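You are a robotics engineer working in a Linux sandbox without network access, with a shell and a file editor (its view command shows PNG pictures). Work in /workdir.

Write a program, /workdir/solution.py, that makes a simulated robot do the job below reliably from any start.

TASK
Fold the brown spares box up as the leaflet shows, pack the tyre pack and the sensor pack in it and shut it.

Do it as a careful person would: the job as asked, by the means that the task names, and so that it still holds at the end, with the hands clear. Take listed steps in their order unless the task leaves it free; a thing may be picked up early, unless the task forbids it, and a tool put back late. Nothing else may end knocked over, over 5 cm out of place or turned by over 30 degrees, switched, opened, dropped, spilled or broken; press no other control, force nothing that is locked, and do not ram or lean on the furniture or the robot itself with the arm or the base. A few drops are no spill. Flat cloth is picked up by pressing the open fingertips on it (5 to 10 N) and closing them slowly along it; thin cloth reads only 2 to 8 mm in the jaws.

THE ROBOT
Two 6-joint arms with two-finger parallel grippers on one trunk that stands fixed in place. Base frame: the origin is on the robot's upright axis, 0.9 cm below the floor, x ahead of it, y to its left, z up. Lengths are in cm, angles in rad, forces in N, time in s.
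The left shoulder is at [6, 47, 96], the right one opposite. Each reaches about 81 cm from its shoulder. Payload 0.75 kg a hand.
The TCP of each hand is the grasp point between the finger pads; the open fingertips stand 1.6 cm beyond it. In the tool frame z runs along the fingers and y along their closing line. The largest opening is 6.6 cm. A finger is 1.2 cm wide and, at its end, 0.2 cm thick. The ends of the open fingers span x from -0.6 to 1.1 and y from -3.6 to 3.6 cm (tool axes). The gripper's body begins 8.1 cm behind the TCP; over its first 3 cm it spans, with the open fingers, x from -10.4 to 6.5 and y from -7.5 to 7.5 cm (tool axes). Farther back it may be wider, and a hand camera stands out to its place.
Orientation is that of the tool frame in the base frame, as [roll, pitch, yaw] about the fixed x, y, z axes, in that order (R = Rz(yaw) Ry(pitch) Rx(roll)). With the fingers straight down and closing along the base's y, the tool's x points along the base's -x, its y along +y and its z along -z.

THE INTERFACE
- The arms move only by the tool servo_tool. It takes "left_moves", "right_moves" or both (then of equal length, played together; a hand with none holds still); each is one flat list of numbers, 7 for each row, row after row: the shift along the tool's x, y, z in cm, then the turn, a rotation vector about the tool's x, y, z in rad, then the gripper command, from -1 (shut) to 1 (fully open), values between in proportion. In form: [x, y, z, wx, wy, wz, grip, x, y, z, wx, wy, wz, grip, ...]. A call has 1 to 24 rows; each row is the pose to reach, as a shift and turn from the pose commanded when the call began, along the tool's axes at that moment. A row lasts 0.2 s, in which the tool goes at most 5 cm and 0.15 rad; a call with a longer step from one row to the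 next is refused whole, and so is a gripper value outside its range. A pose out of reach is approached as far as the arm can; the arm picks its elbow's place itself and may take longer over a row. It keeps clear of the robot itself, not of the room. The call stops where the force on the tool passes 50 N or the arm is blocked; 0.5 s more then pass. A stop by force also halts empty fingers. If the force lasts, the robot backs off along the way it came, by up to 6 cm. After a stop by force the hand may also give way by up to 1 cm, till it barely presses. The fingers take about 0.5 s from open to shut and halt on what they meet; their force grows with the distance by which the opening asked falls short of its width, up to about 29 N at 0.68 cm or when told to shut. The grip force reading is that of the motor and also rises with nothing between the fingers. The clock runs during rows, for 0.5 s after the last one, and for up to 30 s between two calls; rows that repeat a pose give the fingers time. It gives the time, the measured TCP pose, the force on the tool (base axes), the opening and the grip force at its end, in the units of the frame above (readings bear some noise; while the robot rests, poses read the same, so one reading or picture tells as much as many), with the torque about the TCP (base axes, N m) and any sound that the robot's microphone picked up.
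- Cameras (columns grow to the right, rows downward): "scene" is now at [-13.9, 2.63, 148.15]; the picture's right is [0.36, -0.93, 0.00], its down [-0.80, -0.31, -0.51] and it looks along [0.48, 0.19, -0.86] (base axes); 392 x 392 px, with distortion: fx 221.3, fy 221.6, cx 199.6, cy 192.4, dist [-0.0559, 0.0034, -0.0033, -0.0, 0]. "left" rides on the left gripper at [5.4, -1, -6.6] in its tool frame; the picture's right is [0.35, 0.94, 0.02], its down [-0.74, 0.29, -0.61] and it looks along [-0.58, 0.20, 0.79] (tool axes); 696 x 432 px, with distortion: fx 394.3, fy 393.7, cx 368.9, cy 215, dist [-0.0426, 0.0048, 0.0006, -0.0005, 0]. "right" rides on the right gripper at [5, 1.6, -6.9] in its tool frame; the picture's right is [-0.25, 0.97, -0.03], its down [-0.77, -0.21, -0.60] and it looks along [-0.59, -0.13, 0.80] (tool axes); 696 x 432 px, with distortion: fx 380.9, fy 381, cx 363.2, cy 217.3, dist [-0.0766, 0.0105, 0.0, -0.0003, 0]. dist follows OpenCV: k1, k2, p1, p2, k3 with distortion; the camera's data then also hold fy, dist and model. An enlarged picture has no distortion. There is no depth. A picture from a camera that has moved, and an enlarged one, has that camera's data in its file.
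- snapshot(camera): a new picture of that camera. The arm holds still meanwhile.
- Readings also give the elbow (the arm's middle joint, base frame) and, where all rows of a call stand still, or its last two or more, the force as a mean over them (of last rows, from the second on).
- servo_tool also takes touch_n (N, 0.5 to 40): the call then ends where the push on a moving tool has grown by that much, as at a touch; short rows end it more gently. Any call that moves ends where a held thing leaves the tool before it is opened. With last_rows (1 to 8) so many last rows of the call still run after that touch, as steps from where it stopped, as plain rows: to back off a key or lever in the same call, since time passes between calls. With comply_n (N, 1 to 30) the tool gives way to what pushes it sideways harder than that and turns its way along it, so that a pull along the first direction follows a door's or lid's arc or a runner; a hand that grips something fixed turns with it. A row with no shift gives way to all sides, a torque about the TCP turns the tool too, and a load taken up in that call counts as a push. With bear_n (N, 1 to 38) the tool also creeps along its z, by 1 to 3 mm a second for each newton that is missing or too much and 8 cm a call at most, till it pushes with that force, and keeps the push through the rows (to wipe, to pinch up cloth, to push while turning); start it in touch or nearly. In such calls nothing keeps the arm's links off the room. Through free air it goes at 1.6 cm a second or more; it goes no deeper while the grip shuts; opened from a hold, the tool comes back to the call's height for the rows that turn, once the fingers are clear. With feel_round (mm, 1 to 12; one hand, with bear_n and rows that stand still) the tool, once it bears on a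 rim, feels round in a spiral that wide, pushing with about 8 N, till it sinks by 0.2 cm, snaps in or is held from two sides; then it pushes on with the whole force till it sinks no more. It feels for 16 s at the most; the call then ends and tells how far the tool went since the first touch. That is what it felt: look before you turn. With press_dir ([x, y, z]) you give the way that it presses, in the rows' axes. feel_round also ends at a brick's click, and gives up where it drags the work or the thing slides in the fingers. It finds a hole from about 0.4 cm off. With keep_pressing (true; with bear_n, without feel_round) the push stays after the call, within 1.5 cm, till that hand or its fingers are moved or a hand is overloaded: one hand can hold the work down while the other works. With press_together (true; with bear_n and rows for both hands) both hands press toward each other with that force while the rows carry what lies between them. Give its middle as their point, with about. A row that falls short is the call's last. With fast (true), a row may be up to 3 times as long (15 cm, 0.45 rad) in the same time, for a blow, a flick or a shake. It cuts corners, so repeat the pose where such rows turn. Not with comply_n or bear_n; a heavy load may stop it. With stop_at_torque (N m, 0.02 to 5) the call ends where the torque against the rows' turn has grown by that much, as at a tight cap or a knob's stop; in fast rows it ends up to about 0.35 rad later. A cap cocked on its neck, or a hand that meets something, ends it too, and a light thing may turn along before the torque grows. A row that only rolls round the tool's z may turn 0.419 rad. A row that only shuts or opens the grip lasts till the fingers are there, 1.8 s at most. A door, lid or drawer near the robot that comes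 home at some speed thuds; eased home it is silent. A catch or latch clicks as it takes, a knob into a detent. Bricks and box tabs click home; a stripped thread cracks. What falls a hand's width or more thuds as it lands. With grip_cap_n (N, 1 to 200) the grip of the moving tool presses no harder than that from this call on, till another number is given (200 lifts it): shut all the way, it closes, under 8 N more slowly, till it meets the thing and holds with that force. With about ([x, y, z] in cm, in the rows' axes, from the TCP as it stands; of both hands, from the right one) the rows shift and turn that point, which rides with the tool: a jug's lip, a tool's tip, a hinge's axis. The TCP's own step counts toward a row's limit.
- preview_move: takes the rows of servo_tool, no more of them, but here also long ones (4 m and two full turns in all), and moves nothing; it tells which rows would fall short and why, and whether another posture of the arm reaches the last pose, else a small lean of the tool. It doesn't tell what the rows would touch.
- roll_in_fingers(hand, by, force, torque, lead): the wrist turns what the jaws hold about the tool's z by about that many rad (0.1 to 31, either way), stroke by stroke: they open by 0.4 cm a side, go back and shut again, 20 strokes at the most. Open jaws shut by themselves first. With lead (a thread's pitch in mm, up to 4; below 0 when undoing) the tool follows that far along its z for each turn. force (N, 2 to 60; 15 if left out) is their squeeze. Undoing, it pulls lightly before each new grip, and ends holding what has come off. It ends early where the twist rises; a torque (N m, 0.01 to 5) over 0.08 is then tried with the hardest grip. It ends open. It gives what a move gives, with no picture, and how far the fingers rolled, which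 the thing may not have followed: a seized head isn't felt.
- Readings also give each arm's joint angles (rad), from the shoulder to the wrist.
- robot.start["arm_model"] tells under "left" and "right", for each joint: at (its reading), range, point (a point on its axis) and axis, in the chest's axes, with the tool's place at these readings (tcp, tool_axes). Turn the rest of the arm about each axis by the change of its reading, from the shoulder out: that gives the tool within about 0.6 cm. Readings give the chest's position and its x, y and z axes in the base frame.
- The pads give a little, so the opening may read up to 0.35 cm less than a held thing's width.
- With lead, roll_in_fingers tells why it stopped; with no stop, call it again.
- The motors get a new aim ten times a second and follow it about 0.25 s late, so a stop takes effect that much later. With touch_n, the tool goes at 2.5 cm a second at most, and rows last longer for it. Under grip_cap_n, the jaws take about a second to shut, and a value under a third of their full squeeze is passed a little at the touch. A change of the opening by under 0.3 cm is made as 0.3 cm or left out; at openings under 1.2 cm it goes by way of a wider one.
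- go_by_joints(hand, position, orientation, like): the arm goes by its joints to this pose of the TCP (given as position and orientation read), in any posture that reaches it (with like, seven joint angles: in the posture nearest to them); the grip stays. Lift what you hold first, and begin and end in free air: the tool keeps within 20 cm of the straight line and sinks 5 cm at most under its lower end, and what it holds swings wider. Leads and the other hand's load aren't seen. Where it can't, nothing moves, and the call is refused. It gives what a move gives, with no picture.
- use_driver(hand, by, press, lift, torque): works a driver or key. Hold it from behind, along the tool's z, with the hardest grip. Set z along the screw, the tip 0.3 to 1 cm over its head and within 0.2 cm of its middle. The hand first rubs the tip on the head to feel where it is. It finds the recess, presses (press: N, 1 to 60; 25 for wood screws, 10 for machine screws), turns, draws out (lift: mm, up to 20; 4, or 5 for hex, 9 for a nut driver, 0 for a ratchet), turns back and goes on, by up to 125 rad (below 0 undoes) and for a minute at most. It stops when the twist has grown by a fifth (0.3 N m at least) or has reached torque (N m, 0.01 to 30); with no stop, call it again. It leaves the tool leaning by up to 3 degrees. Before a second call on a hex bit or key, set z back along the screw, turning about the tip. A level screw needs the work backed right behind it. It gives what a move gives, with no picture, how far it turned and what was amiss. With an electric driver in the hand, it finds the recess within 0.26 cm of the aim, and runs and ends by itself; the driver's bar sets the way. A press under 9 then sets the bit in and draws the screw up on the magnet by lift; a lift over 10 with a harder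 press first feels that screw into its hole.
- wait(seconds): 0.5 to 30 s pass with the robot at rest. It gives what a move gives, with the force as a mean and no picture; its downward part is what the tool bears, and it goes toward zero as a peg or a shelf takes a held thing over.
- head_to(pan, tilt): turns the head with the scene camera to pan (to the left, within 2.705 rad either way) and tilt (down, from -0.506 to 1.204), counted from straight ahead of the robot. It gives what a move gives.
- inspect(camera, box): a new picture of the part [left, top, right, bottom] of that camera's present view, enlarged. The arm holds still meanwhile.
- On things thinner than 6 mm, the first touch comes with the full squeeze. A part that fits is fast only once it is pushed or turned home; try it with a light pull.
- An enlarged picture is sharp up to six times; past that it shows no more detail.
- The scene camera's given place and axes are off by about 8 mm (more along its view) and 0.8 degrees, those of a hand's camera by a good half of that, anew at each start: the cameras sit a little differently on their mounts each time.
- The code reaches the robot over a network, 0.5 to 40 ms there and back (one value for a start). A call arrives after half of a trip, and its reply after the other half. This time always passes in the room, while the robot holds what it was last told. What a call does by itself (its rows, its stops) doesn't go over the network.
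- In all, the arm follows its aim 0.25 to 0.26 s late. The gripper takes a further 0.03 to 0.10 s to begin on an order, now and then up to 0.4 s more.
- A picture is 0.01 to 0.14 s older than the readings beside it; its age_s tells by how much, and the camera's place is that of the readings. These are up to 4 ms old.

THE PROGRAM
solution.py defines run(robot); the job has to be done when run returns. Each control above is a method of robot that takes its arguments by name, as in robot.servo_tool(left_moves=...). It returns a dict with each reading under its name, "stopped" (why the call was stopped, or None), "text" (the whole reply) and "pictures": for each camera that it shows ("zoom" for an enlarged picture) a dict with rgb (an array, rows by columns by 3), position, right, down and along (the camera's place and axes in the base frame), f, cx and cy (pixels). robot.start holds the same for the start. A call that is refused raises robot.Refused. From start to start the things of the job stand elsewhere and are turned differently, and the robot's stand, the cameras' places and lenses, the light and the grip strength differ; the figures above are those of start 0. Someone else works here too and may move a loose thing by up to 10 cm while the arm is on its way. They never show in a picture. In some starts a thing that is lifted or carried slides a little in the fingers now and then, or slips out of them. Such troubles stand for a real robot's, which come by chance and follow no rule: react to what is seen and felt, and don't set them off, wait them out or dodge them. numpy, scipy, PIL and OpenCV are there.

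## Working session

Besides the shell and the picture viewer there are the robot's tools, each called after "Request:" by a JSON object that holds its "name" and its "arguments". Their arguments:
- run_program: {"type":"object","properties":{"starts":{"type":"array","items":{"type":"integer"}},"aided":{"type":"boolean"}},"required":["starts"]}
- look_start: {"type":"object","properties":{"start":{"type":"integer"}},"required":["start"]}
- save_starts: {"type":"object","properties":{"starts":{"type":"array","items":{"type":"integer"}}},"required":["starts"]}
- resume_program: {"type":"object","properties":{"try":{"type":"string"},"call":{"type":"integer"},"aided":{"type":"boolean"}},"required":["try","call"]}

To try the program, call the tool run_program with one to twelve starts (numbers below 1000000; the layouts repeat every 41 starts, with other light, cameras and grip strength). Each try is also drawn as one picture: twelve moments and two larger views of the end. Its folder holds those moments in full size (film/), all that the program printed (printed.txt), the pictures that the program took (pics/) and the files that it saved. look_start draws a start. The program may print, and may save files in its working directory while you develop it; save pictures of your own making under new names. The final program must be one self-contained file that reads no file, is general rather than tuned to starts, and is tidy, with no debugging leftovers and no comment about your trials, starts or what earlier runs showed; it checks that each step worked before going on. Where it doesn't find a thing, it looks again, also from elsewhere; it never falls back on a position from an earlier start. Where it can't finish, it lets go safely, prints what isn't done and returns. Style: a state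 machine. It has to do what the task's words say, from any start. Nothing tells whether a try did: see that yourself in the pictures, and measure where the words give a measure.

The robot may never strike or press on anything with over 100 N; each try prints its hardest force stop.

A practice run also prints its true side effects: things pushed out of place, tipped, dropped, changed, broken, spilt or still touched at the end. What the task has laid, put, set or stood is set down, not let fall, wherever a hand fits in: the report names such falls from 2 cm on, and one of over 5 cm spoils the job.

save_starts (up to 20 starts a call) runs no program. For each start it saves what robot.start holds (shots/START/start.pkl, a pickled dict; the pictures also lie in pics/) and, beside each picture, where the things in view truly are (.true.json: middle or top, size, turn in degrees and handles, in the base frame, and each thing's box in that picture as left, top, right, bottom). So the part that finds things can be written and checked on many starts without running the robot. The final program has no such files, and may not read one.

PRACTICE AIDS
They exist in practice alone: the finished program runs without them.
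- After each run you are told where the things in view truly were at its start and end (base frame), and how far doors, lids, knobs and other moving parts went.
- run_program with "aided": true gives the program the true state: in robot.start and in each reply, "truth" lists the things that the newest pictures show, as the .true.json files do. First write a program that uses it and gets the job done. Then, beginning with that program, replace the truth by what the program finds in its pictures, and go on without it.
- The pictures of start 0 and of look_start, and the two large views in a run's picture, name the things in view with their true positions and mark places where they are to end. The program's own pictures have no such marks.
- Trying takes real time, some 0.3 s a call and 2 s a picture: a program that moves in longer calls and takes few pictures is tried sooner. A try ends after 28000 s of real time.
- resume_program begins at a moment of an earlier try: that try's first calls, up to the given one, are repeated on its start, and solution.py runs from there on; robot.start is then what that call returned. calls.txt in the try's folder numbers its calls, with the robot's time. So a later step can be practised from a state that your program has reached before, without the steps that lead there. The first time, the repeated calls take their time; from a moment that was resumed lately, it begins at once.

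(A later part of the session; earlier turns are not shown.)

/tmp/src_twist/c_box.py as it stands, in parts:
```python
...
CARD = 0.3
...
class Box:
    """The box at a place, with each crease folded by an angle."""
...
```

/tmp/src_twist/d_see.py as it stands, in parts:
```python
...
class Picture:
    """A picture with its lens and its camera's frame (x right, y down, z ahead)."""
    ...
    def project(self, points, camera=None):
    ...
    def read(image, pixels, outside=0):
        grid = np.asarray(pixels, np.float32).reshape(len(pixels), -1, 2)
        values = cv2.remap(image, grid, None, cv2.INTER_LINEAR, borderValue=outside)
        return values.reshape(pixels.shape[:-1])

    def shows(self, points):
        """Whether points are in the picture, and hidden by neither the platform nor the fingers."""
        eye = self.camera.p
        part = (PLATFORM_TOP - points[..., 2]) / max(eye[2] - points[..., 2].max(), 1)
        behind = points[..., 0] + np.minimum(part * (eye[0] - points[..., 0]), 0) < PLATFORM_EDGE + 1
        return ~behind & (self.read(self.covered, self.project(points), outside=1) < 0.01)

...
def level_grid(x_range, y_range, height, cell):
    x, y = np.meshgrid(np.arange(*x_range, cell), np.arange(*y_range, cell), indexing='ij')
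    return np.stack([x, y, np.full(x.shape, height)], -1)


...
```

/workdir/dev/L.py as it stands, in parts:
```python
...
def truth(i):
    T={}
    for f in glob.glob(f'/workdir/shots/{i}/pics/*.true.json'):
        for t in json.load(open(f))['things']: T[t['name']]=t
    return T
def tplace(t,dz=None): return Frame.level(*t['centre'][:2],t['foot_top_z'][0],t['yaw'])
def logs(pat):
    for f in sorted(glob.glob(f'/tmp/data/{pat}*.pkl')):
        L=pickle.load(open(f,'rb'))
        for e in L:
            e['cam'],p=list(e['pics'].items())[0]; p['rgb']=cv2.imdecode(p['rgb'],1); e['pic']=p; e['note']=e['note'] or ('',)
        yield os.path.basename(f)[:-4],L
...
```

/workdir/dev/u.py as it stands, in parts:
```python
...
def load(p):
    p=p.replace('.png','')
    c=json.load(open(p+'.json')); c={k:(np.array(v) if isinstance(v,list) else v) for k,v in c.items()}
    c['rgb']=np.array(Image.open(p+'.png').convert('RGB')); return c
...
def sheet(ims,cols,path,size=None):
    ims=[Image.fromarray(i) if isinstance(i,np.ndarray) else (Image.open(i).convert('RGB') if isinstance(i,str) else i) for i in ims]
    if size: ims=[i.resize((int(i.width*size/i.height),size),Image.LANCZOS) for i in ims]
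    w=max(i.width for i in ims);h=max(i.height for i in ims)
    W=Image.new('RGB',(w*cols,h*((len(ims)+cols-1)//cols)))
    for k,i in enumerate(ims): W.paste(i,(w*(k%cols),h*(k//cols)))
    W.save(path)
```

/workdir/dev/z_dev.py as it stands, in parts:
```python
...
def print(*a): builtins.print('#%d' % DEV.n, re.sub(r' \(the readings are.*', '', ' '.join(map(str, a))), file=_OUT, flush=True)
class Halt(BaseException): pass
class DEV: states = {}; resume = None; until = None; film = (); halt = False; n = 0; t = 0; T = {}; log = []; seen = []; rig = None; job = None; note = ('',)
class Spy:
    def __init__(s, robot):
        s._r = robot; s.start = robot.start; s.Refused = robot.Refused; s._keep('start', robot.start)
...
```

```bash
cd /workdir; cat src/i_plan.py src/j_job.py
```

```text
# ---------------------------------------------------------------- where to work

COMFORT = 2.5
SHIFT_COST = 6.0
IMPOSSIBLE = 100.0


@dataclass(frozen=True)
class Fold:
    """A stage of the folding: its scripts, best first, and the crease angles that it leaves."""
    scripts: object
    leaves: dict


def folds_in_order():
    folds = {'lid': Fold(lid_scripts, {'lid': 33})}
    for side in ('far', 'near'):
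        folds[f'{side} side lift'] = Fold(partial(side_lift_scripts, side),
                                          {f'{side} side': 30, f'{side} wing': 14, 'lid': 27})
    for side in ('far', 'near'):
        folds[f'{side} side'] = Fold(partial(side_scripts, side), {f'{side} side': 87})
    for end, side in itertools.product(('back', 'front'), ACROSS):
        folds[f'{side} {end} ear'] = Fold(partial(ear_scripts, side, end), {f'{side} {end} ear': 88})
    folds['front wall lift'] = Fold(front_lift_scripts, {'front wall': 20, 'lid': 27})
    folds['front'] = Fold(front_scripts, {'front wall': 20, 'wall top': 62})
    folds['roll'] = Fold(roll_scripts, {'front wall': 90, 'wall top': 81, 'inner wall': 99})
    folds['lock'] = Fold(lock_scripts, {'wall top': 81, 'inner wall': 99})
    for side in ACROSS:
        folds[f'{side} wing'] = Fold(partial(wing_scripts, side), {f'{side} wing': 94, 'lid': 8})
    folds['flap'] = Fold(flap_scripts, {'flap': 57, 'lid': 24})
    folds['back wall'] = Fold(back_wall_scripts, {'back wall': 45, 'lid': 26})
    folds['shut'] = Fold(shut_scripts, {'back wall': 90, 'lid': 90, 'flap': 88})
    return folds


FOLDS = folds_in_order()


def script_margin(script, room, places):
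    """How many cm a script has to spare with its frame at each of the places."""
    origins, turns = stacked(places)
    margin = np.full(len(places), np.inf)
    for hand in SIDE:
        keys = {tuple(np.round(np.r_[key.p / (0.7, 2, 2), 6 * key.R[:, 2]])): key
                for key in keys_of(script, hand)}
        if keys:
            tips, R = stacked(keys.values())
            margin = np.minimum(margin, room.hand_margin(
                hand, origins[:, None] + tips @ np.swapaxes(turns, 1, 2), turns[:, None] @ R))
    return margin


def unease(margin):
    return np.clip(COMFORT - margin, 0, 20) ** 2 + IMPOSSIBLE * (margin < 0)


def script_costs(scripts, room, places):
    return np.array([unease(script_margin(script, room, places)) + 0.25 * rank
                     for rank, script in enumerate(scripts)])


def best_script(scripts, room, place=BASE):
    """The script that suits the place best, in the base frame, or None if none can be done."""
    scripts = list(scripts)
    costs = script_costs(scripts, room, [place])[:, 0]
    return placed(scripts[costs.argmin()], place) if costs.min() < IMPOSSIBLE else None


def table_used(box, script):
    """Points in the box frame where the card or the hands come low enough to meet a pack."""
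    hands = [key.p + np.r_[HAND_HULL, np.outer((0.5, -0.5), key.opening * EY)] @ key.R.T
             for hand in SIDE for key in keys_of(script, hand)]
    points = np.concatenate([box.rims()[0], *hands])
    return points[points[:, 2] < PACK_HEIGHT + 1.5]


class Planner:
    """Chooses places for the box where the arms reach and the leaflet and the platform are clear."""

    def __init__(self, room):
        self.room = room
        self.places = [Frame.level(x, y, room.height, yaw) for x, y, yaw in itertools.product(
            np.arange(30, 47, 1.25), np.arange(-16, 13, 2), np.arange(-24, 25, 6))]
        self.shapes, self.areas, self.scripts, box = {}, {}, {}, Box(BASE)
        for name, fold in FOLDS.items():
            self.shapes[name], self.scripts[name] = box.rims()[0][::8], list(fold.scripts(box.angles))
            self.areas[name] = hull_of(table_used(box, self.scripts[name][0]))
            box = box.folded(fold.leaves)
        self.costs = {name: self.cost(name, self.places) for name in FOLDS}

    def cost(self, name, places):
        origins, turns = stacked(places)

        def placed(points):
            return origins[:, None] + points @ np.swapaxes(turns, 1, 2)

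        resting = placed(np.array(list(itertools.product((-8, 8), (-14, 28), (0,)))))
        fits = np.minimum(self.room.off_leaflet(placed(self.shapes[name])).min(1) - 1,
                          depth_inside(self.room.table, resting).min(1) + 3)
        return script_costs(self.scripts[name], self.room, places).min(0) + unease(fits)

    def place_for(self, names, box, packs):
        """Where the box should lie for the first of these folds, with few shifts for all of them."""
        origins, turns = stacked(self.places + [box.place])
        total = np.zeros(len(origins))
        for name in reversed(names):
            total = (np.r_[self.costs[name], self.cost(name, [box.place])]
                     + np.minimum(total, total.min() + SHIFT_COST))
        for pack in packs:
            local = np.einsum('ni,nij->nj', pack.place.p - origins, turns)
            total += np.clip(depth_inside(self.areas[names[0]], local) + 7, 0, 20) ** 0.3
        total[:-1] += SHIFT_COST + 0.05 * vec(*map(box.place.distance, self.places))
        for index in np.argsort(total):
            if index == len(self.places) or self.can_slide(box, self.places[index]):
                return (self.places + [box.place])[index]

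    def can_slide(self, box, goal):
        shape = box.place.local(box.rims()[0][::4])
        gaps = [self.room.off_leaflet(place(shape)).min() for place in way_between(box.place, goal, 8)]
        return min(gaps) >= min(gaps[0], 2) - 0.1

    def area_for(self, names, places):
        """The outline on the table that these folds need free, with the box at all of these places."""
        outline = np.pad(np.concatenate([self.areas[name] for name in names]), ((0, 0), (0, 1)))
        return hull_of(np.concatenate([place(outline) for place in places]))

    def spot_for(self, pack, others, area, later_area, box_area):
        """A near spot for a pack: out of the areas, in easy reach, and with a free way to it."""
        room, start = self.room, pack.place.p
        spots = level_grid((27, 62), (-56, 5), room.height, 1).reshape(-1, 3)
        corners = spots[:, None] + pack.corners()[::2] - start
        ways = start + np.linspace(0.1, 1, 10)[:, None, None] * (spots - start)

        def short_of(needed, distance):
            return np.maximum(needed - distance, 0)

        cost = (0.1 * norm(spots - start)
                + 3 * short_of(4, -depth_inside(area, corners).max(1))
                + 0.4 * short_of(4, -depth_inside(later_area, corners).max(1))
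                + 3 * short_of(5, depth_inside(room.table, spots))
                + 5 * short_of(min(8, room.off_leaflet(start)), room.off_leaflet(ways).min(0))
                + 0.3 * short_of(5, -depth_inside(box_area, ways).max(0))
                + 0.4 * short_of(norm((spots - shoulder('right'))[:, :2]), 48))
        for other in others:
            cost += (short_of(11, norm(spots - other.place.p))
                     + 0.7 * short_of(9, norm(ways - other.place.p).min(0)))
        return spots[cost.argmin()]


# ---------------------------------------------------------------- the job

@dataclass
class Creasing:
    """How far and how long a kind of crease is overfolded, to rest between `least` and `aim`."""
    least: float
    aim: float
    top: float
    dwell: float

    def learn(self, rest):
        wanted = self.top + np.clip((self.aim - rest) / 0.7, -12, 16)
        self.top = min(wanted, 168)
        self.dwell = min(self.dwell + 2 * (wanted - self.top), 30)


SIDES = [f'{side} side' for side in ACROSS]
FRONT_EARS = [f'{side} front ear' for side in ACROSS]
BACK_EARS = [f'{side} back ear' for side in ACROSS]
WINGS = [f'{side} wing' for side in ACROSS]
NEED_RAISED_LID = ['far side lift', 'near side lift', 'front wall lift', 'flap', 'back wall']
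MOST_TRIES = {'survey': 3, 'calibrate': 6, 'look': 90, 'decide': 120, 'clear': 12, 'shift': 14, 'pack': 8,
              'recover': 14}
MOST_TRIES_PER_FOLD = 6
HEAD_TILT = 0.98


class Job:
    """The state machine. Each state is a method that does its part and returns the next state."""

    def __init__(self, robot):
        self.rig = Rig(robot)
        self.pan = self.box = self.planner = self.calibrated_at = None
        self.goal = self.fold_name = self.pack_name = None
        self.packs, self.unsure, self.tries = {}, [], Counter()
        self.locked = False
        self.creasing = {'side': Creasing(82, 87, 150, 12), 'front ear': Creasing(76, 85, 146, 6),
                         'back ear': Creasing(87, 92, 153, 10), 'wing': Creasing(87, 93, 156, 8),
                         'flap': Creasing(48, 57, 110, 0.5)}

    def run(self):
        state = self.survey
        while state:
            try:
                self.count_try(state.__name__)
                state = state()
            except Trouble as trouble:
                print(f'{state.__name__}: {trouble}')
                state = self.recover
            except GiveUp as reason:
                state = self.give_up(reason)

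    def count_try(self, state):
        name = self.fold_name if state == 'fold' else state
        self.tries[name] += 1
        if self.tries[name] > MOST_TRIES.get(name, MOST_TRIES_PER_FOLD):
            raise GiveUp(f'"{name}" was tried too often')

    # -- what is known

    def is_rolled(self):
        angles = self.box.angles
        return angles['front wall'] > 78 and angles['wall top'] + angles['inner wall'] > 155

    def is_folded(self, name):
        angles, panel = self.box.angles, name.removesuffix(' lift')
        if self.is_rolled() and panel in (*SIDES, *FRONT_EARS, 'front wall', 'front', 'roll'):
            return True
        if panel in SIDES and any(angles[ear] > 30 for ear in carried_by(panel)[1:]):
            return True
        if panel != name:
            return angles[panel] > 12
        if name in BACK_EARS and not self.is_folded('lock'):
            return angles[name] > 60
        if self.creasing_of(name):
            return angles[name] >= self.creasing_of(name).least - 2 * max(self.tries[name] - 2, 0)
        return {'lid': True,
                'front': angles['front wall'] > 13 and angles['wall top'] + angles['inner wall'] > 45,
                'roll': False,
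                'lock': self.locked and self.is_rolled(),
                'back wall': angles['back wall'] > 30,
                'shut': angles['back wall'] > 80 and angles['back wall'] + angles['lid'] > 176}[name]

    def creasing_of(self, name):
        return self.creasing.get(name.removeprefix('near ').removeprefix('far '))

    def folds_left(self):
        folds = [name for name in FOLDS if not self.is_folded(name)]
        lid_is_low = self.box.angles['back wall'] + self.box.angles['lid'] < 14
        return ['lid', *folds] if lid_is_low and folds[0] in NEED_RAISED_LID else folds

    def is_packed(self, name):
        return (name in self.packs and
                abs(self.box.place.local(self.packs[name].corners())[:, :2]).max() < HALF_BASE - 1)

    def packs_outside(self):
        return {name: pack for name, pack in self.packs.items()
                if abs(self.box.place.local(pack.place.p)[:2]).max() > HALF_BASE}

    def work_area(self):
        return self.planner.area_for([self.fold_name], way_between(self.box.place, self.goal, 5))

    # -- states

    def survey(self):
        """Finds the blank, the table and the leaflet, to a few cm."""
        rig, height = self.rig, PLATFORM_TOP - 9
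        rig.park()
        self.pan = (0.1, 0.3, -0.05)[self.tries['survey'] - 1]
        rig.call('head_to', pan=self.pan, tilt=HEAD_TILT)
        blank = search_box(rig.look_around(), Box(Frame.level(42, 12, height, 0)), reach=32, swing=50)
        self.tie_scene_to(fit_box(rig.overview, blank)[0])
        return self.calibrate

    def calibrate(self):
        """Ties the arms and all three cameras to the blank, which also tells the table's height."""
        blank = calibrate_arms(self.rig, self.box)
        self.check_box_unmoved()
        self.tie_scene_to(blank)
        self.planner, self.calibrated_at = Planner(self.rig.room), blank.place
        return self.look

    def look(self):
        """With the hands out of the way, measures the box and the packs."""
        self.rig.park()
        self.see_box()
        if self.box.angles['back wall'] + self.box.angles['lid'] < 100:
            self.see_packs()
        return self.decide

    def decide(self):
        folds = self.folds_left()
        if 'shut' not in folds:
            print('The box is folded, packed and shut.')
            return None
        self.fold_name, outside = folds[0], self.packs_outside()
        self.goal = self.planner.place_for(folds, self.box, outside.values())
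        in_the_way = [name for name, pack in outside.items()
                      if depth_inside(self.work_area(), pack.corners()).max() > -1.5]
        if in_the_way:
            self.pack_name = min(in_the_way, key=lambda name: outside[name].place.p[1])
            return self.clear
        if self.goal is not self.box.place:
            return self.shift
        if not any(self.box.angles.values()) and self.box.place.distance(self.calibrated_at) > 12:
            return self.calibrate
        self.pack_name = next((name for name in PACK_SIZES if not self.is_packed(name)), None)
        return self.pack if self.fold_name == 'shut' and self.pack_name else self.fold

    def clear(self):
        """Slides a pack to where it is out of the way and easy to take."""
        others = self.packs_outside()
        pack = others.pop(self.pack_name, self.packs[self.pack_name])
        spot = self.planner.spot_for(pack, others.values(), self.work_area(),
                                     self.planner.area_for(self.folds_left(), [self.goal]),
                                     hull_of(self.box.rims()[0]))
        self.play_best(pack_slide_scripts(pack, spot))
        return self.look

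    def shift(self):
        """Slides the box to where both arms can work on it."""
        if self.is_rolled():
            self.play_best(tray_slide_scripts(self.box, self.goal))
        else:
            self.play_best(*(blank_slide_scripts(self.box, place)
                             for place in way_between(self.goal, self.box.place, 4)[:-1]))
        return self.look

    def fold(self):
        name, creasing = self.fold_name, self.creasing_of(self.fold_name)
        manner = dict(top=creasing.top, dwell=creasing.dwell) if creasing else {}
        if name == 'roll':
            self.rig.clicks = 0
        self.unsure = list(FOLDS[name].leaves)
        self.play_best(placed(script, self.box.place)
                       for script in FOLDS[name].scripts(self.box.angles, **manner))
        self.locked = self.rig.clicks >= 2 or self.tries['lock'] >= 3
        self.box = self.box.folded(FOLDS[name].leaves)
        self.look()
        if creasing and self.box.angles[name] > 0.6 * creasing.aim:
            creasing.learn(self.box.angles[name])
        return self.decide

    def pack(self):
        if self.pack_name not in self.packs:
            raise GiveUp(f'the {self.pack_name} is nowhere to be seen')
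        seat = self.box.place @ Frame.level(PACK_SEATS[self.pack_name], 0, 0, 0)
        script = best_script(packing_scripts(self.packs[self.pack_name], seat), self.rig.room)
        if script is None:
            return self.clear
        self.rig.play(script, self)
        self.packs[self.pack_name] = replace(self.packs[self.pack_name], place=seat)
        return self.look

    def recover(self):
        self.let_go()
        return self.look if self.planner else self.survey

    def give_up(self, reason):
        self.let_go()
        left = self.folds_left() + [name for name in PACK_SIZES if not self.is_packed(name)] \
            if self.planner else ['everything']
        print(f'Stopped, because {reason}. Not done: {", ".join(left)}.')

    # -- parts of the states

    def play_best(self, *choices):
        for scripts in choices:
            script = best_script(scripts, self.rig.room)
            if script:
                return self.rig.play(script, self)
        raise Trouble('the hands have no room for the next step')

    def let_go(self):
        for hand in SIDE:
            if self.planner and not self.rig.is_parked(hand):
                with suppress(Trouble):
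                    self.rig.back_off(hand)
        with suppress(Trouble):
            self.rig.park()

    def tie_scene_to(self, blank):
        """Corrects the scene camera so that it shows the flat blank at this place."""
        rig = self.rig
        picture = rig.look_at(blank.rims()[0], 5)
        given = picture.camera
        if locate_camera(picture, blank)[0] < 0.6:
            raise Trouble('the blank is not clear in the picture')
        rig.scene_error @= given.inverse() @ picture.camera
        rig.card_colours['scene'] = card_colour(picture, blank)
        self.box, rig.room = blank, find_room(rig.look_around(), blank)

    def see_box(self):
        rig = self.rig
        doubtful = {carried for name in self.unsure for carried in carried_by(name)}
        sure = [name for name in PANELS if name not in doubtful]
        box, agreement = self.box, 0
        with suppress(Trouble):
            box, agreement = fit_box(rig.look_at(self.box.rims()[0], 3), self.box, sure)
        if agreement < 0.7:
            box = search_box(rig.look_around(), self.box, 40, 50, sure)
            picture = rig.look_at(box.rims()[0], 4)
            box, agreement = fit_box(picture, search_box(picture, box, 4, 4, sure), sure)
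        if agreement < 0.4:
            raise Trouble('the box does not look as expected')
        self.box = box
        if self.unsure:
            self.see_angles()
        self.unsure = []

    def see_angles(self):
        pass

    def see_packs(self):
        """Looks for each pack where it was, then all over the table, then with the head turned."""
        rig = self.rig
        for name in PACK_SIZES:
            last = self.packs.pop(name, None)
            pack = last and self.pack_near(name, last.place.p) or self.pack_in_view(name)
            if pack is None:
                for aside in (-0.6, 0.6, 0):
                    rig.call('head_to', pan=self.pan + aside, tilt=HEAD_TILT)
                    rig.look_around()
                    pack = pack or self.pack_in_view(name, 60 * aside)
            if pack:
                self.packs[name] = pack

    def pack_in_view(self, name, middle=-18):
        room = self.rig.room
        picture = self.rig.look_at(vec(44, middle, room.height)[None], 30)
        for patch in pack_patches(picture, name, self.rig.card_colours['scene']):
            spot = picture.on_level(patch, room.height + 1).mean(0)
            pack = depth_inside(room.table, spot) > -10 and self.pack_near(name, spot)
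            if pack:
                return pack

    def pack_near(self, name, spot):
        picture = self.rig.look_at(spot[None], 11)
        for patch in pack_patches(picture, name, self.rig.card_colours['scene'])[:1]:
            if 2 < patch.min() and patch.max() < len(picture.rgb) - 3:
                return fit_pack(picture, patch, name, self.rig.room.height)

    # -- checks within scripts

    def check_box_unmoved(self):
        picture = self.rig.look_at(self.box.rims()[0], 3)
        self.rig.cover_arms(picture)
        box, agreement = fit_box(picture, self.box)
        if agreement < 0.45 or box.place.distance(self.box.place) > 0.6:
            raise Trouble('the box has moved')

    def check_pack_unmoved(self):
        hand = next(hand for hand in SIDE if not self.rig.is_parked(hand))
        picture, pack = self.rig.look_from(hand)[0], self.packs[self.pack_name]
        patches = pack_patches(picture, self.pack_name, self.rig.card_colours[hand])
        spots = [picture.on_level(patch, pack.place.p[2] + PACK_HEIGHT) for patch in patches]
        if not spots or np.percentile(depth_inside(hull_of(pack.corners()), np.concatenate(spots)), 20) < -2:
            raise Trouble(f'the {self.pack_name} has moved')

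    def check_pack_held(self):
        if abs(self.rig.tips('right').opening - self.packs[self.pack_name].size[1]) > 1:
            raise Trouble(f'the {self.pack_name} is not in the fingers')

    def check_wall_held(self):
        if not 0.4 < self.rig.tips('right').opening < 1.5:
            raise Trouble('the front wall is not in the fingers')


def run(robot):
    Job(robot).run()
```

```bash
cd /workdir; for f in dev/mk dev/rs dev/o dev/f dev/z_dev.py dev/x2.py dev/L.py dev/cv.py dev/ed.py dev/p1.py; do echo "=== $f"; cat $f; done; ls /tmp/data | wc -l; df -h /tmp /workdir | cat
```

```text
=== dev/mk
#!/bin/bash
# mk: final program; mk dev [extra files]: with the development wrapper
cd /workdir; cat src/[a-y]_*.py > solution.py
if [ "$1" = dev ]; then shift; cd dev; cat z_dev.py "$@" >> ../solution.py; fi
python3 -c "compile(open('/workdir/solution.py').read(),'s','exec')"
=== dev/rs
#!/usr/bin/env python3
# rs run call 'python settings' [extra files]: a dev build that goes on from a saved state (run '-' for none)
import sys,glob,pickle,subprocess
run,call,code,*extra=sys.argv[1:]
subprocess.run(['/workdir/dev/mk','dev',*extra])
with open('/workdir/solution.py','a') as f:
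    if run!='-':
        d=glob.glob(f'/workdir/runs/{run}*')[0]; g=glob.glob(f'/tmp/data/{run}*.st') or [d+'/states.pkl']; S=pickle.load(open(g[0],'rb'))
        f.write(f'\nDEV.resume={S[int(call)]!r}\nDEV.n={call}\n'); print(d)
    f.write('\n'+code+'\n')
=== dev/o
#!/bin/bash
# o [n] [lines]: print out.txt of the last n runs, and keep their logs in /tmp/data
mkdir -p /tmp/data
for r in $(ls -d /workdir/runs/* | tail -${1:-1}); do b=$(basename $r); echo "== $b"; [ -f $r/log.pkl ] && mv $r/log.pkl /tmp/data/$b.pkl; [ -f $r/states.pkl ] && mv $r/states.pkl /tmp/data/$b.st; cut -c1-220 $r/out.txt | head -${2:-70}; done
=== dev/f
#!/usr/bin/env python3
# f run [cols] [size] [slice] [note]: contact sheet of a run's film pictures
import sys; sys.path.insert(0,'/workdir/dev')
from L import *
a=sys.argv[1:]+[None]*5; S=int(a[2] or 300); ims=[]
for name,Lg in logs(a[0]):
    E=[e for e in Lg if e['note'] and e['note'][0]==(a[4] or 'film')]
    if a[3]: E=eval('E['+a[3]+']') if ':' in a[3] else [e for e in E if e['n'] in eval(a[3]+',')]
    for e in E:
        im=cv2.resize(e['pic']['rgb'],(S,S),interpolation=cv2.INTER_AREA if S<392 else cv2.INTER_CUBIC); cv2.putText(im,str(e['n']),(3,14),0,.5,(255,255,0)); ims.append(im)
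sheet(ims,int(a[1] or 5),'/tmp/a.png'); print(len(ims))
=== dev/z_dev.py

# ======== development wrapper ========
import builtins, pickle, time, traceback
np.set_printoptions(precision=2, suppress=True, linewidth=170)
_OUT = open('out.txt', 'w')
def print(*a): builtins.print('#%d' % DEV.n, re.sub(r' \(the readings are.*', '', ' '.join(map(str, a))), file=_OUT, flush=True)
class Halt(BaseException): pass
class DEV: states = {}; resume = None; until = None; film = (); halt = False; n = 0; t = 0; T = {}; log = []; seen = []; rig = None; job = None; note = ('',)
class Spy:
    def __init__(s, robot):
        s._r = robot; s.start = robot.start; s.Refused = robot.Refused; s._keep('start', robot.start)
    def _keep(s, name, r):
        DEV.t = r.get('t', DEV.t)
        for t in r.get('truth', []): DEV.T[t['name']] = t
        DEV.seen = [t['name'] for t in r.get('truth', [])]
        x = [l for l in r['text'].split('\n') if l and not l.startswith(('t:', 'left_', 'right_', 'chest', 'head', 'truth', 'left joints', 'right joints'))]
        x = [l for l in x if 'held thing' not in l and not l.startswith(('stops so far', 'stopped in'))]
        if x and not r['pictures']: print('  MSG', str(x)[:200])
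        if r['pictures'] and name != 'start':
            pics = {}
            for c, p in r['pictures'].items():
                pics[c] = dict(p); pics[c]['rgb'] = cv2.imencode('.png', np.asarray(p['rgb'], np.uint8))[1]
            rig = DEV.rig; job = DEV.job
            DEV.log.append(dict(n=DEV.n, pics=pics, T=dict(DEV.T), seen=DEV.seen, note=DEV.note,
                readings={k: v for k, v in rig.readings.items() if k not in ('pictures', 'truth', 'arm_model')},
                se2=(rig.scene_error.p, rig.scene_error.R), cc=dict(rig.card_colours), cal={h: (a.zero_errors, a.camera_error) for h, a in rig.arms.items()},
                box=job and job.box and (job.box.place.p, job.box.place.yaw, dict(job.box.angles))))
    def __getattr__(s, name):
        def f(**k):
            DEV.n += 1
            try: r = getattr(s._r, name)(**k)
            except s.Refused:
                if 'like' in k: print('refused', k['hand'], DEV.rig.arms[k['hand']].read_joints, np.delete(k['like'], 2))
                raise
            s._keep(name, r); return r
        return f
_init = Rig.__init__
def _i(s, robot): DEV.rig = s; _init(s, robot)
Rig.__init__ = _i
def true_place():
    t = DEV.T['brown spares box']; c = vec(*t['centre'][:2]); a = []
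    for n, (u, v) in (('lid flap', (0, 30.2)), ('left lid wing', (-8.2, 22.08)), ('right lid wing', (8.2, 22.08)), ('lid', (0, 13.95))):
        x = DEV.T.get('brown spares box ' + n)
        if x and x['name'] in DEV.seen and abs(x['pivot'][2] - t['centre'][2]) < .3: a.append((bearing(vec(*x['pivot'][:2]) - c) - bearing((u, v)), v * v))
    yaw = np.average([x[0] for x in a], weights=[x[1] for x in a]) if a else t['yaw']
    return Frame.level(*c, (t['centre'][2] + sum(t['foot_top_z'])) / 3 - .15, float(np.clip(yaw, t['yaw'] - .5, t['yaw'] + .5)))
SHORT = {'near side': 'nS', 'far side': 'fS', 'near back ear': 'nB', 'far back ear': 'fB', 'near front ear': 'nF', 'far front ear': 'fF', 'front wall': 'FW', 'wall top': 'WT', 'inner wall': 'IW', 'near wing': 'nW', 'far wing': 'fW', 'flap': 'FL', 'back wall': 'BW', 'lid': 'LID'}
def tname(n): return 'brown spares box ' + n.replace('near', 'left').replace('far', 'right').replace('wing', 'lid wing').replace('flap', 'lid flap')
def true_angles(): return {n: DEV.T[tname(n)]['now'] for n in SHORT if tname(n) in DEV.T}
_run = globals().get('run')
def run(robot):
    t0 = time.time()
    try: (globals().get('main') or _run)(Spy(robot))
    except Halt: pass
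    except Exception: print(traceback.format_exc(limit=-4)[-900:])
    print('sim %.0f real %.0f cpu %.0f' % (DEV.t, time.time() - t0, time.process_time()))
    pickle.dump(DEV.log, open('log.pkl', 'wb')); pickle.dump(DEV.states, open('states.pkl', 'wb'))

def _wrap(cls, name, before=None, after=None):
    f = getattr(cls, name)
    def g(s, *a, **k):
        if before: before(s)
        r = f(s, *a, **k)
        if after: after(s, r)
        return r
    g.__name__ = name; setattr(cls, name, g)
DEV.last = {}; DEV.off = None; DEV.place = None
def _cal(s, r):
    if s.planner and DEV.T:
        DEV.off = s.box.place @ true_place().inverse(); print('cal', true_place().change_to(s.box.place)[[0, 1, 2, 5]])
    if s.planner: print('leaflet', s.rig.room.leaflet.p[:2].round(), round(s.rig.room.leaflet.yaw))
def _dec(s, r):
    T = true_angles() if DEV.T else {}; o = []
    for n, k in SHORT.items():
        a = s.box.angles[n]; t = T.get(n, a); l = DEV.last.get(n, (0, 0))
        if abs(a - l[0]) > 2.5 or abs(t - l[1]) > 2.5: DEV.last[n] = (a, t); o.append('%s=%.0f' % (k, a) + ('(%.0f)' % t if abs(a - t) > 1.5 else ''))
    p = s.box.place
    if DEV.place is None or p.distance(DEV.place) > .5: o.append('at %.1f %.1f %.0f' % (*p.p[:2], p.yaw))
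    DEV.place = p
    if DEV.off:
        e = (DEV.off @ true_place()).change_to(p)[[0, 1, 5]]
        if abs(e[:2]).max() > .2 or abs(e[2]) > .8: o.append('ERR%s' % e)
    nm = r and r.__name__
    print(*o, '>', {'fold': s.fold_name, 'shift': s.goal and 'shift %.0f %.0f %.0f' % (*s.goal.p[:2], s.goal.yaw)}.get(nm) or '%s %s' % (nm, s.pack_name in s.packs and (s.pack_name[0] + str(s.packs[s.pack_name].place.p[:2].round()))))
_wrap(Job, '__init__', after=lambda s, r: setattr(DEV, 'job', s))
_wrap(Job, 'calibrate', after=_cal); _wrap(Job, 'decide', after=_dec)
for _n in ('survey', 'calibrate', 'see_box', 'see_angles', 'see_packs', 'check_box_unmoved', 'check_pack_unmoved'):
    _wrap(Job, _n, before=lambda s, n=_n: setattr(DEV, 'note', (n, s.fold_name, s.pack_name, list(s.unsure))))


def _f(f): return f and (f.p, f.R)
def save_state(s):
    r = s.rig
    DEV.states[DEV.n] = pickle.dumps(dict(arms={h: (a.zero_errors, a.camera_error) for h, a in r.arms.items()}, se2=_f(r.scene_error), cc=r.card_colours, pan=s.pan,
        room=(r.room.height, r.room.table, _f(r.room.leaflet)), box=(_f(s.box.place), s.box.angles), clicks=r.clicks, locked=s.locked,
        packs={n: (_f(p.place), p.size) for n, p in s.packs.items()}, tries=dict(s.tries), off=_f(DEV.off), T=DEV.T,
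        creasing={n: vars(c) for n, c in s.creasing.items()}))
def load_state(s):
    d = pickle.loads(DEV.resume); r = s.rig; DEV.resume = None
    for h, a in r.arms.items(): a.zero_errors, a.camera_error = d['arms'][h]
    s.pan = d.get('pan', .15); r.card_colours = d.get('cc', dict(scene=(.31, -.35), left=(.25, -.35), right=(.1, -.35))); r.room = Room(*d['room'][:2], Frame(*d['room'][2])); s.box = Box(Frame(*d['box'][0]), d['box'][1])
    r.clicks = d['clicks']; s.locked = d['locked']; s.packs = {n: Pack(Frame(*f), z) for n, (f, z) in d['packs'].items()}
    DEV.off = d['off'] and Frame(*d['off']); DEV.T = {**d['T'], **DEV.T}
    c = r.look_around().camera; r.scene_error = Frame(*d['se2']) if 'se2' in d else c.inverse() @ Frame(*d['se']) @ c; r.overview.camera @= r.scene_error
    s.planner = Planner(r.room); s.calibrated_at = s.box.place
    return s.look
_survey = Job.survey
def survey(s): return load_state(s) if DEV.resume else _survey(s)
Job.survey = survey
def _until(s, r):
    if DEV.until and DEV.until(s): raise Halt
_wrap(Job, 'decide', before=save_state, after=_until)
def shot(s, tag='', box=None):
    DEV.note = ('film', tag); j = DEV.job
    s.look_at(j.box.place(np.array(DEV.view or [[-12, -17, 0], [12, 14, 7]], float)), 0)
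    T = true_angles(); o = []
    for n, k in SHORT.items():
        if n in T and abs(T[n] - DEV.shown.get(n, j.box.angles[n])) > 1.5: DEV.shown[n] = T[n]; o.append('%s=%.0f' % (k, T[n]))
    if DEV.off:
        e = j.box.place.change_to(DEV.off @ true_place())[[0, 1, 5]]
        if abs(e - DEV.shown.get('e', 0)).max() > .3: o.append('moved%s' % e.round(1)); DEV.shown['e'] = e
    for h, a in s.arms.items():
        if a.key and not s.is_parked(h) and h[0] in tag:
            o.append('%s d%s F%s' % (h[0], ((s.tips(h).p - a.key.p) @ j.box.place.R).round(1), (vec(*s.readings[h + '_force']) @ j.box.place.R).round().astype(int)))
    print('   ', *o)
DEV.view = None; DEV.shown = {}; DEV.rows = 24
_follow = Rig.follow
def follow(s, step):
    global ROWS_PER_CALL
    on = DEV.job.planner and (DEV.state in DEV.film or DEV.state == 'fold' and DEV.job.fold_name in DEV.film)
    if not on: return _follow(s, step)
    ROWS_PER_CALL = DEV.rows; c = s.call
    def call(name, **k):
        r = c(name, **k)
        if name == 'servo_tool' and (DEV.only is None or DEV.only in step.paths) and min(DEV.job.box.place.local(s.tips(h).p)[2] for h in step.paths) < DEV.below: shot(s, ''.join(h[0] for h in step.paths))
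        return r
    s.call = call
    try: _follow(s, step)
    finally: del s.call; ROWS_PER_CALL = 24
Rig.follow = follow; DEV.only = None; DEV.below = 8
_ct = Job.count_try
def count_try(s, state):
    DEV.state = state; DEV.shown = {}
    if state == 'recover' and DEV.halt: shot(s.rig, 'lr'); raise Halt
    _ct(s, state)
Job.count_try = count_try
=== dev/x2.py

def see_angles(s):
    DEV.note=('see_angles', s.fold_name, s.pack_name, list(s.unsure))
    lid=any(n in carried_by('back wall') for n in s.unsure)
    b=s.box; names=carried_by('back wall') if lid else [n for n in PANELS if n not in carried_by('back wall')]
    s.rig.look_at(b.rims(names)[0],3)
    for n in s.unsure:
        if tname(n) not in DEV.seen: DEV.note=('extra',); s.rig.look_at(b.frames[n](PANELS[n].outline),5)
    s.box=b.folded(true_angles())
Job.see_angles=see_angles
def cpu(s):
    DEV.note=('check_pack_unmoved', s.fold_name, s.pack_name, (s.packs[s.pack_name].place.p,s.packs[s.pack_name].place.yaw,s.packs[s.pack_name].size))
    s.rig.look_from(next(hand for hand in SIDE if not s.rig.is_parked(hand))); s.rig.look_at(s.packs[s.pack_name].corners(), 12)
    if norm((DEV.T[s.pack_name]['centre']-s.packs[s.pack_name].place.p)[:2])>1.5: raise Trouble('pack moved')
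Job.check_pack_unmoved=cpu
=== dev/L.py
# loads the program's sources for offline work
import sys,glob,pickle,json,os,time,types
sys.path.insert(0,'/workdir/dev')
from u import load,sheet
for _f in sorted(glob.glob('/workdir/src/[a-y]_*.py')): exec(compile(open(_f).read(),_f,'exec'))
np.set_printoptions(precision=2,suppress=True,linewidth=170)
if os.path.exists('/tmp/a.png'): os.remove('/tmp/a.png')
def draw(pic,*sets,scale=1):
    im=np.clip(pic.rgb*(1-.3*pic.covered[...,None]*vec(0,1,1)),0,255).astype(np.uint8); im=cv2.resize(im,None,fx=scale,fy=scale,interpolation=cv2.INTER_CUBIC)
    for P,c in zip(sets,[(255,0,0),(0,0,255),(255,255,0),(0,255,255),(255,0,255)]):
        for x in pic.project(P): cv2.circle(im,tuple(np.clip(((x+.5)*scale-.5)*8,-9999,99999).round().astype(int).tolist()),7,c,-1,cv2.LINE_AA,3)
    return im
def truth(i):
    T={}
    for f in glob.glob(f'/workdir/shots/{i}/pics/*.true.json'):
        for t in json.load(open(f))['things']: T[t['name']]=t
    return T
def tplace(t,dz=None): return Frame.level(*t['centre'][:2],t['foot_top_z'][0],t['yaw'])
def logs(pat):
    for f in sorted(glob.glob(f'/tmp/data/{pat}*.pkl')):
        L=pickle.load(open(f,'rb'))
        for e in L:
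            e['cam'],p=list(e['pics'].items())[0]; p['rgb']=cv2.imdecode(p['rgb'],1); e['pic']=p; e['note']=e['note'] or ('',)
        yield os.path.basename(f)[:-4],L
class DEV: T={}; seen=[]
_s=open('/workdir/dev/z_dev.py').read(); exec(_s[_s.index('def true_place'):_s.index('_run =')])
def tp(e): DEV.T=e['T']; DEV.seen=e['seen']; return true_place()
def fake(e,cal=False):
    r=dict(e['readings']); r['pictures']={e['cam']:e['pic']}
    rig=Rig(types.SimpleNamespace(start=r,snapshot=lambda **k:r,Refused=KeyError))
    if cal:
        for h,a in rig.arms.items(): a.zero_errors,a.camera_error=e['cal'][h]
    return rig
def spic(e):
    p=Picture(e['pic']); p.camera=p.camera@Frame(*e['se2']) if 'se2' in e else Frame(*e['scene_error'])@p.camera; return p
def ebox(e): return Box(Frame.level(*e['box'][0],e['box'][1]),e['box'][2])
=== dev/cv.py
import sys; sys.path.insert(0,'/workdir/dev')
from L import *
ims=[]
for name,Lg in logs(sys.argv[1]):
  for e in Lg:
    if e['cam'] in('left','right') and e['n'] in eval(sys.argv[2]):
        rig=fake(e,True); p,m=rig.look_from(e['cam']); b=ebox(e); c0=p.camera
        P0=c0.local(b.place(TOP_EDGES[0]))
        try: a=locate_camera(p,b)[0]
        except Trouble: a=0
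        im=draw(p,p.camera(P0),b.place(TOP_EDGES[0])); cv2.putText(im,'%d %.2f'%(e['n'],a),(5,25),0,.8,(255,255,0),2); ims.append(cv2.resize(im,None,fx=.72,fy=.72,interpolation=cv2.INTER_AREA)); print(e['n'],round(a,2),c0.change_to(p.camera))
sheet(ims,3,'/tmp/a.png')
=== dev/ed.py
class F:
    def __init__(s,n):
        import glob; s.p=(glob.glob(f'/workdir/src/{n}_*.py') or [f'/workdir/dev/{n}'])[0]; s.s=open(s.p).read()
    def __enter__(s): return s
    def __exit__(s,t,*a):
        if t is None: open(s.p,'w').write(s.s)
    def sub(s,a,b):
        assert s.s.count(a)==1,(s.s.count(a),a); s.s=s.s.replace(a,b)
    def between(s,a,b,new):
        i=s.s.index(a); j=s.s.index(b,i) if b else len(s.s); s.s=s.s[:i]+new+s.s[j:]
=== dev/p1.py
import sys; sys.path.insert(0,'/workdir/dev')
from L import *
R=pickle.load(open('/workdir/dev/rooms.pkl','rb'))
for i in map(int,sys.argv[1:]):
    bp,by,table,lp,ly,pk=R[i]
    if i==18: lp,ly=(72.2,-.4,74),-6
    if i==14: lp,ly=(53,18,74),-15
    room=Room(bp[2],table,Frame.level(*lp,ly)); t0=time.time(); pl=Planner(room); box=Box(Frame.level(*bp,by)); names=list(FOLDS)
    packs=[Pack(tplace(t),vec(*t['size'][:2])) for t in pk.values()]; o=[]
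    for k,n in enumerate(names):
        p=pl.place_for(names[k:],box,packs)
        if p is not box.place: o.append('[%s: %.0f %.0f %.0f]'%(n,*p.p[:2],p.yaw)); box=box.at(p)
        sc=list(FOLDS[n].scripts(box.angles)); c=script_costs(sc,room,[p])[:,0]; m=script_margin(sc[c.argmin()],room,[p])[0]
        if c.argmin()>3 or m<1.5 or pl.cost(n,[p])[0]>3: o.append('%s:%d/%.1f/%.0f'%(''.join(w[0] for w in n.split()),c.argmin(),m,pl.cost(n,[p])[0]))
        box=box.folded(FOLDS[n].leaves)
    print(i,bp[:2],by,'%.0fs'%(time.time()-t0),*o,flush=True)
70
Filesystem      Size  Used Avail Use% Mounted on
/dev/vda        252G  2.7G   79G   4% /
/dev/vda        252G  2.7G   79G   4% /
```

```bash
cd /workdir; ls shots; cat dev/u.py; cat > /tmp/q.py <<'E'
import sys; sys.path.insert(0,'/workdir/dev')
from L import *
ims=[]
for name,Lg in logs('080'):
  for h in ('left','right'):
    E=[e for e in Lg if e['cam']==h]
    e=E[3]
    im=e['pic']['rgb']; print(name,h,len(E),(im>=254).mean((0,1)).round(2), np.percentile(im.reshape(-1,3),[10,50,90],axis=0).astype(int).tolist())
    ims.append(cv2.resize(im,None,fx=.5,fy=.5,interpolation=cv2.INTER_AREA))
sheet(ims,4,'/tmp/a.png')
E
python3 /tmp/q.py
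```

```text
0
1
10
11
12
13
14
15
16
17
18
19
2
3
4
5
6
7
8
9
import json, numpy as np, cv2
from PIL import Image
def load(p):
    p=p.replace('.png','')
    c=json.load(open(p+'.json')); c={k:(np.array(v) if isinstance(v,list) else v) for k,v in c.items()}
    c['rgb']=np.array(Image.open(p+'.png').convert('RGB')); return c
def proj(c,P):
    P=np.asarray(P,float); d=P-c['position']
    x=d@c['right']; y=d@c['down']; z=d@c['along']; x=x/z; y=y/z
    if 'dist' in c:
        k1,k2,p1,p2,k3=c['dist']; r2=x*x+y*y; f=1+k1*r2+k2*r2*r2+k3*r2**3
        x,y=x*f+2*p1*x*y+p2*(r2+2*x*x), y*f+p1*(r2+2*y*y)+2*p2*x*y
    return np.stack([c['f']*x+c['cx'],c.get('fy',c['f'])*y+c['cy']],-1)
def topview(c,x0,x1,y0,y1,z,s,o=(0,0),yaw=0):
    X,Y=np.meshgrid(np.arange(x1,x0,-1/s),np.arange(y1,y0,-1/s),indexing='ij')
    cs,sn=np.cos(yaw),np.sin(yaw)
    P=np.stack([o[0]+cs*X-sn*Y,o[1]+sn*X+cs*Y,np.full_like(X,z)],-1)
    uv=proj(c,P).astype(np.float32)
    return cv2.remap(c['rgb'],uv[...,0],uv[...,1],cv2.INTER_CUBIC)
def sheet(ims,cols,path,size=None):
    ims=[Image.fromarray(i) if isinstance(i,np.ndarray) else (Image.open(i).convert('RGB') if isinstance(i,str) else i) for i in ims]
    if size: ims=[i.resize((int(i.width*size/i.height),size),Image.LANCZOS) for i in ims]
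    w=max(i.width for i in ims);h=max(i.height for i in ims)
    W=Image.new('RGB',(w*cols,h*((len(ims)+cols-1)//cols)))
    for k,i in enumerate(ims): W.paste(i,(w*(k%cols),h*(k//cols)))
    W.save(path)
080_start0 left 11 [0. 0. 0.] [[36, 34, 30], [128, 145, 119], [230, 191, 134]]
080_start0 right 11 [0.01 0.   0.  ] [[24, 18, 13], [154, 148, 134], [250, 209, 184]]
080_start2 left 22 [0. 0. 0.] [[21, 19, 14], [92, 108, 77], [175, 144, 91]]
080_start2 right 22 [0.01 0.   0.  ] [[38, 33, 29], [129, 135, 110], [237, 185, 132]]
080_start3 left 11 [0. 0. 0.] [[39, 30, 21], [110, 113, 88], [230, 201, 150]]
080_start3 right 11 [0.38 0.24 0.01] [[73, 65, 56], [152, 158, 129], [255, 255, 222]]
080_start4 left 22 [0. 0. 0.] [[32, 29, 21], [94, 104, 79], [210, 171, 122]]
080_start4 right 22 [0.26 0.06 0.05] [[47, 44, 36], [118, 125, 107], [255, 225, 184]]
080_start5 left 21 [0. 0. 0.] [[26, 23, 18], [130, 147, 115], [234, 194, 136]]
080_start5 right 22 [0. 0. 0.] [[35, 30, 22], [146, 159, 128], [243, 196, 145]]
080_start6 left 22 [0. 0. 0.] [[44, 35, 25], [154, 151, 117], [221, 187, 148]]
080_start6 right 22 [0.03 0.02 0.01] [[49, 42, 35], [160, 162, 130], [245, 209, 173]]
```

View /tmp/a.png

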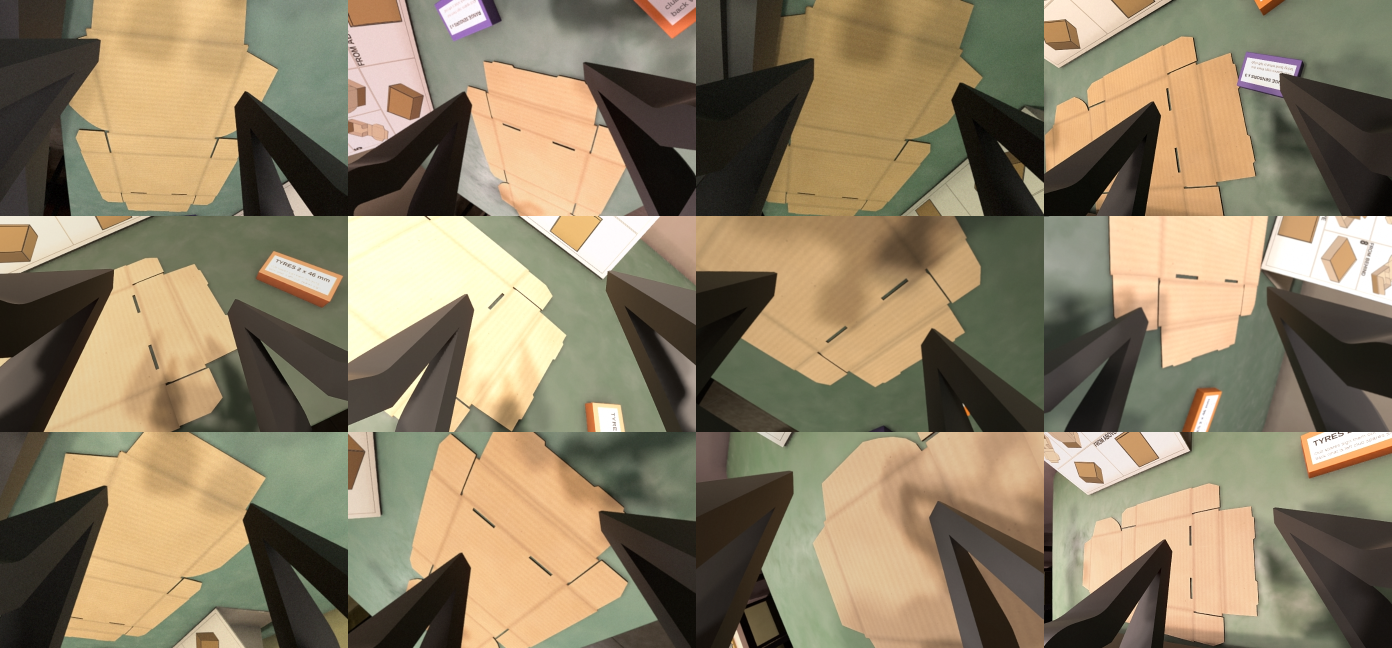

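Request:
{"name": "save_starts", "arguments": {"starts": [41,42,43,44,45,46,47,48,49,50,51,52,53,54,55,56,57,58,59,60]}}

```text
shots/41: start.pkl, pics/000_scene.true.json, pics/000_right.true.json, pics/000_left.true.json
shots/42: start.pkl, pics/000_scene.true.json, pics/000_right.true.json, pics/000_left.true.json
shots/43: start.pkl, pics/000_scene.true.json, pics/000_right.true.json, pics/000_left.true.json
shots/44: start.pkl, pics/000_scene.true.json, pics/000_right.true.json, pics/000_left.true.json
shots/45: start.pkl, pics/000_scene.true.json, pics/000_right.true.json, pics/000_left.true.json
shots/46: start.pkl, pics/000_scene.true.json, pics/000_right.true.json, pics/000_left.true.json
shots/47: start.pkl, pics/000_scene.true.json, pics/000_right.true.json, pics/000_left.true.json
shots/48: start.pkl, pics/000_scene.true.json, pics/000_right.true.json, pics/000_left.true.json
shots/49: start.pkl, pics/000_scene.true.json, pics/000_right.true.json, pics/000_left.true.json
shots/50: start.pkl, pics/000_scene.true.json, pics/000_right.true.json, pics/000_left.true.json
shots/51: start.pkl, pics/000_scene.true.json, pics/000_right.true.json, pics/000_left.true.json
shots/52: start.pkl, pics/000_scene.true.json, pics/000_right.true.json, pics/000_left.true.json
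shots/53: start.pkl, pics/000_scene.true.json, pics/000_right.true.json, pics/000_left.true.json
shots/54: start.pkl, pics/000_scene.true.json, pics/000_right.true.json, pics/000_left.true.json
shots/55: start.pkl, pics/000_scene.true.json, pics/000_right.true.json, pics/000_left.true.json
shots/56: start.pkl, pics/000_scene.true.json, pics/000_right.true.json, pics/000_left.true.json
shots/57: start.pkl, pics/000_scene.true.json, pics/000_right.true.json, pics/000_left.true.json
shots/58: start.pkl, pics/000_scene.true.json, pics/000_right.true.json, pics/000_left.true.json
shots/59: start.pkl, pics/000_scene.true.json, pics/000_right.true.json, pics/000_left.true.json
shots/60: start.pkl, pics/000_scene.true.json, pics/000_right.true.json, pics/000_left.true.json
```

```bash
cd /workdir; cat > /tmp/q.py <<'E'
import sys; sys.path.insert(0,'/workdir/dev')
from L import *
ims=[]; out=[]
for i in [*range(20),*range(41,61)]:
    T=truth(i); b=Box(tplace(T['brown spares box'])); o=[]
    for cam in ('scene','left','right'):
        p=Picture(load(f'/workdir/shots/{i}/pics/000_{cam}'))
        pts=b.place(level_grid((-7,8),(-18,30),CARD,1)); px=p.project(pts); ok=p.shows(pts)
        c=np.stack([p.read(p.rgb[...,k].copy(),px)[ok] for k in range(3)],-1)
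        c=c[c[:,0]>90]
        o.append(np.percentile(c,60,axis=0).astype(int).tolist() if len(c)>40 else None)
        if cam=='scene': out.append((o[-1][0]+o[-1][1],i,p.rgb))
    print(i,*o)
out.sort(key=lambda x:-x[0])
sheet([x[2].astype(np.uint8) for x in out[:3]+out[-1:]],4,'/tmp/a.png')
E
python3 /tmp/q.py
```

```text
0 [234, 189, 125] None None
1 [224, 182, 132] [233, 170, 128] [235, 179, 108]
2 [219, 183, 122] None None
3 [252, 223, 152] [232, 200, 147] None
4 [250, 184, 152] [206, 168, 119] [238, 194, 156]
5 [242, 198, 133] [242, 197, 134] [243, 191, 138]
6 [230, 208, 165] [193, 155, 118] [229, 198, 161]
7 [223, 191, 126] [213, 166, 107] [221, 172, 107]
8 [224, 174, 121] [173, 134, 84] None
9 [230, 180, 114] [186, 156, 105] [254, 198, 137]
10 [223, 190, 123] [200, 140, 94] None
11 [244, 187, 128] [194, 154, 105] [180, 159, 109]
12 [242, 191, 130] [223, 159, 109] [175, 145, 106]
13 [206, 156, 107] [174, 142, 86] [186, 166, 106]
14 [233, 181, 134] [230, 197, 143] [252, 223, 148]
15 [219, 185, 129] [201, 153, 105] [243, 190, 140]
16 [230, 184, 147] [224, 177, 130] None
17 [253, 218, 151] [252, 195, 124] [226, 184, 124]
18 [234, 173, 122] [243, 184, 122] None
19 [231, 224, 172] [236, 192, 135] [248, 233, 169]
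41 [232, 185, 130] [199, 146, 96] [215, 172, 110]
42 [242, 198, 152] [209, 186, 120] [229, 186, 128]
43 [237, 198, 153] [200, 177, 115] None
44 [215, 190, 143] [210, 158, 108] [223, 180, 127]
45 [210, 192, 143] [211, 168, 113] [239, 213, 163]
46 [235, 173, 115] [203, 149, 113] None
47 [213, 183, 136] [254, 212, 158] [227, 205, 150]
48 [193, 175, 116] [185, 147, 101] [200, 156, 97]
49 [252, 202, 128] [215, 174, 113] None
50 [229, 188, 120] [185, 141, 94] [220, 183, 120]
51 [235, 173, 127] [170, 137, 98] None
52 [194, 162, 104] [188, 154, 85] [194, 156, 93]
53 [254, 254, 197] [254, 218, 159] [254, 225, 159]
54 [245, 195, 131] [228, 174, 119] None
55 [236, 200, 141] [199, 157, 118] None
56 [254, 219, 153] [191, 167, 109] None
57 [252, 226, 162] [192, 161, 109] None
58 [221, 190, 141] [199, 175, 117] [216, 189, 118]
59 [238, 185, 142] [209, 176, 111] [209, 182, 121]
60 [177, 160, 117] [190, 140, 101] None
```

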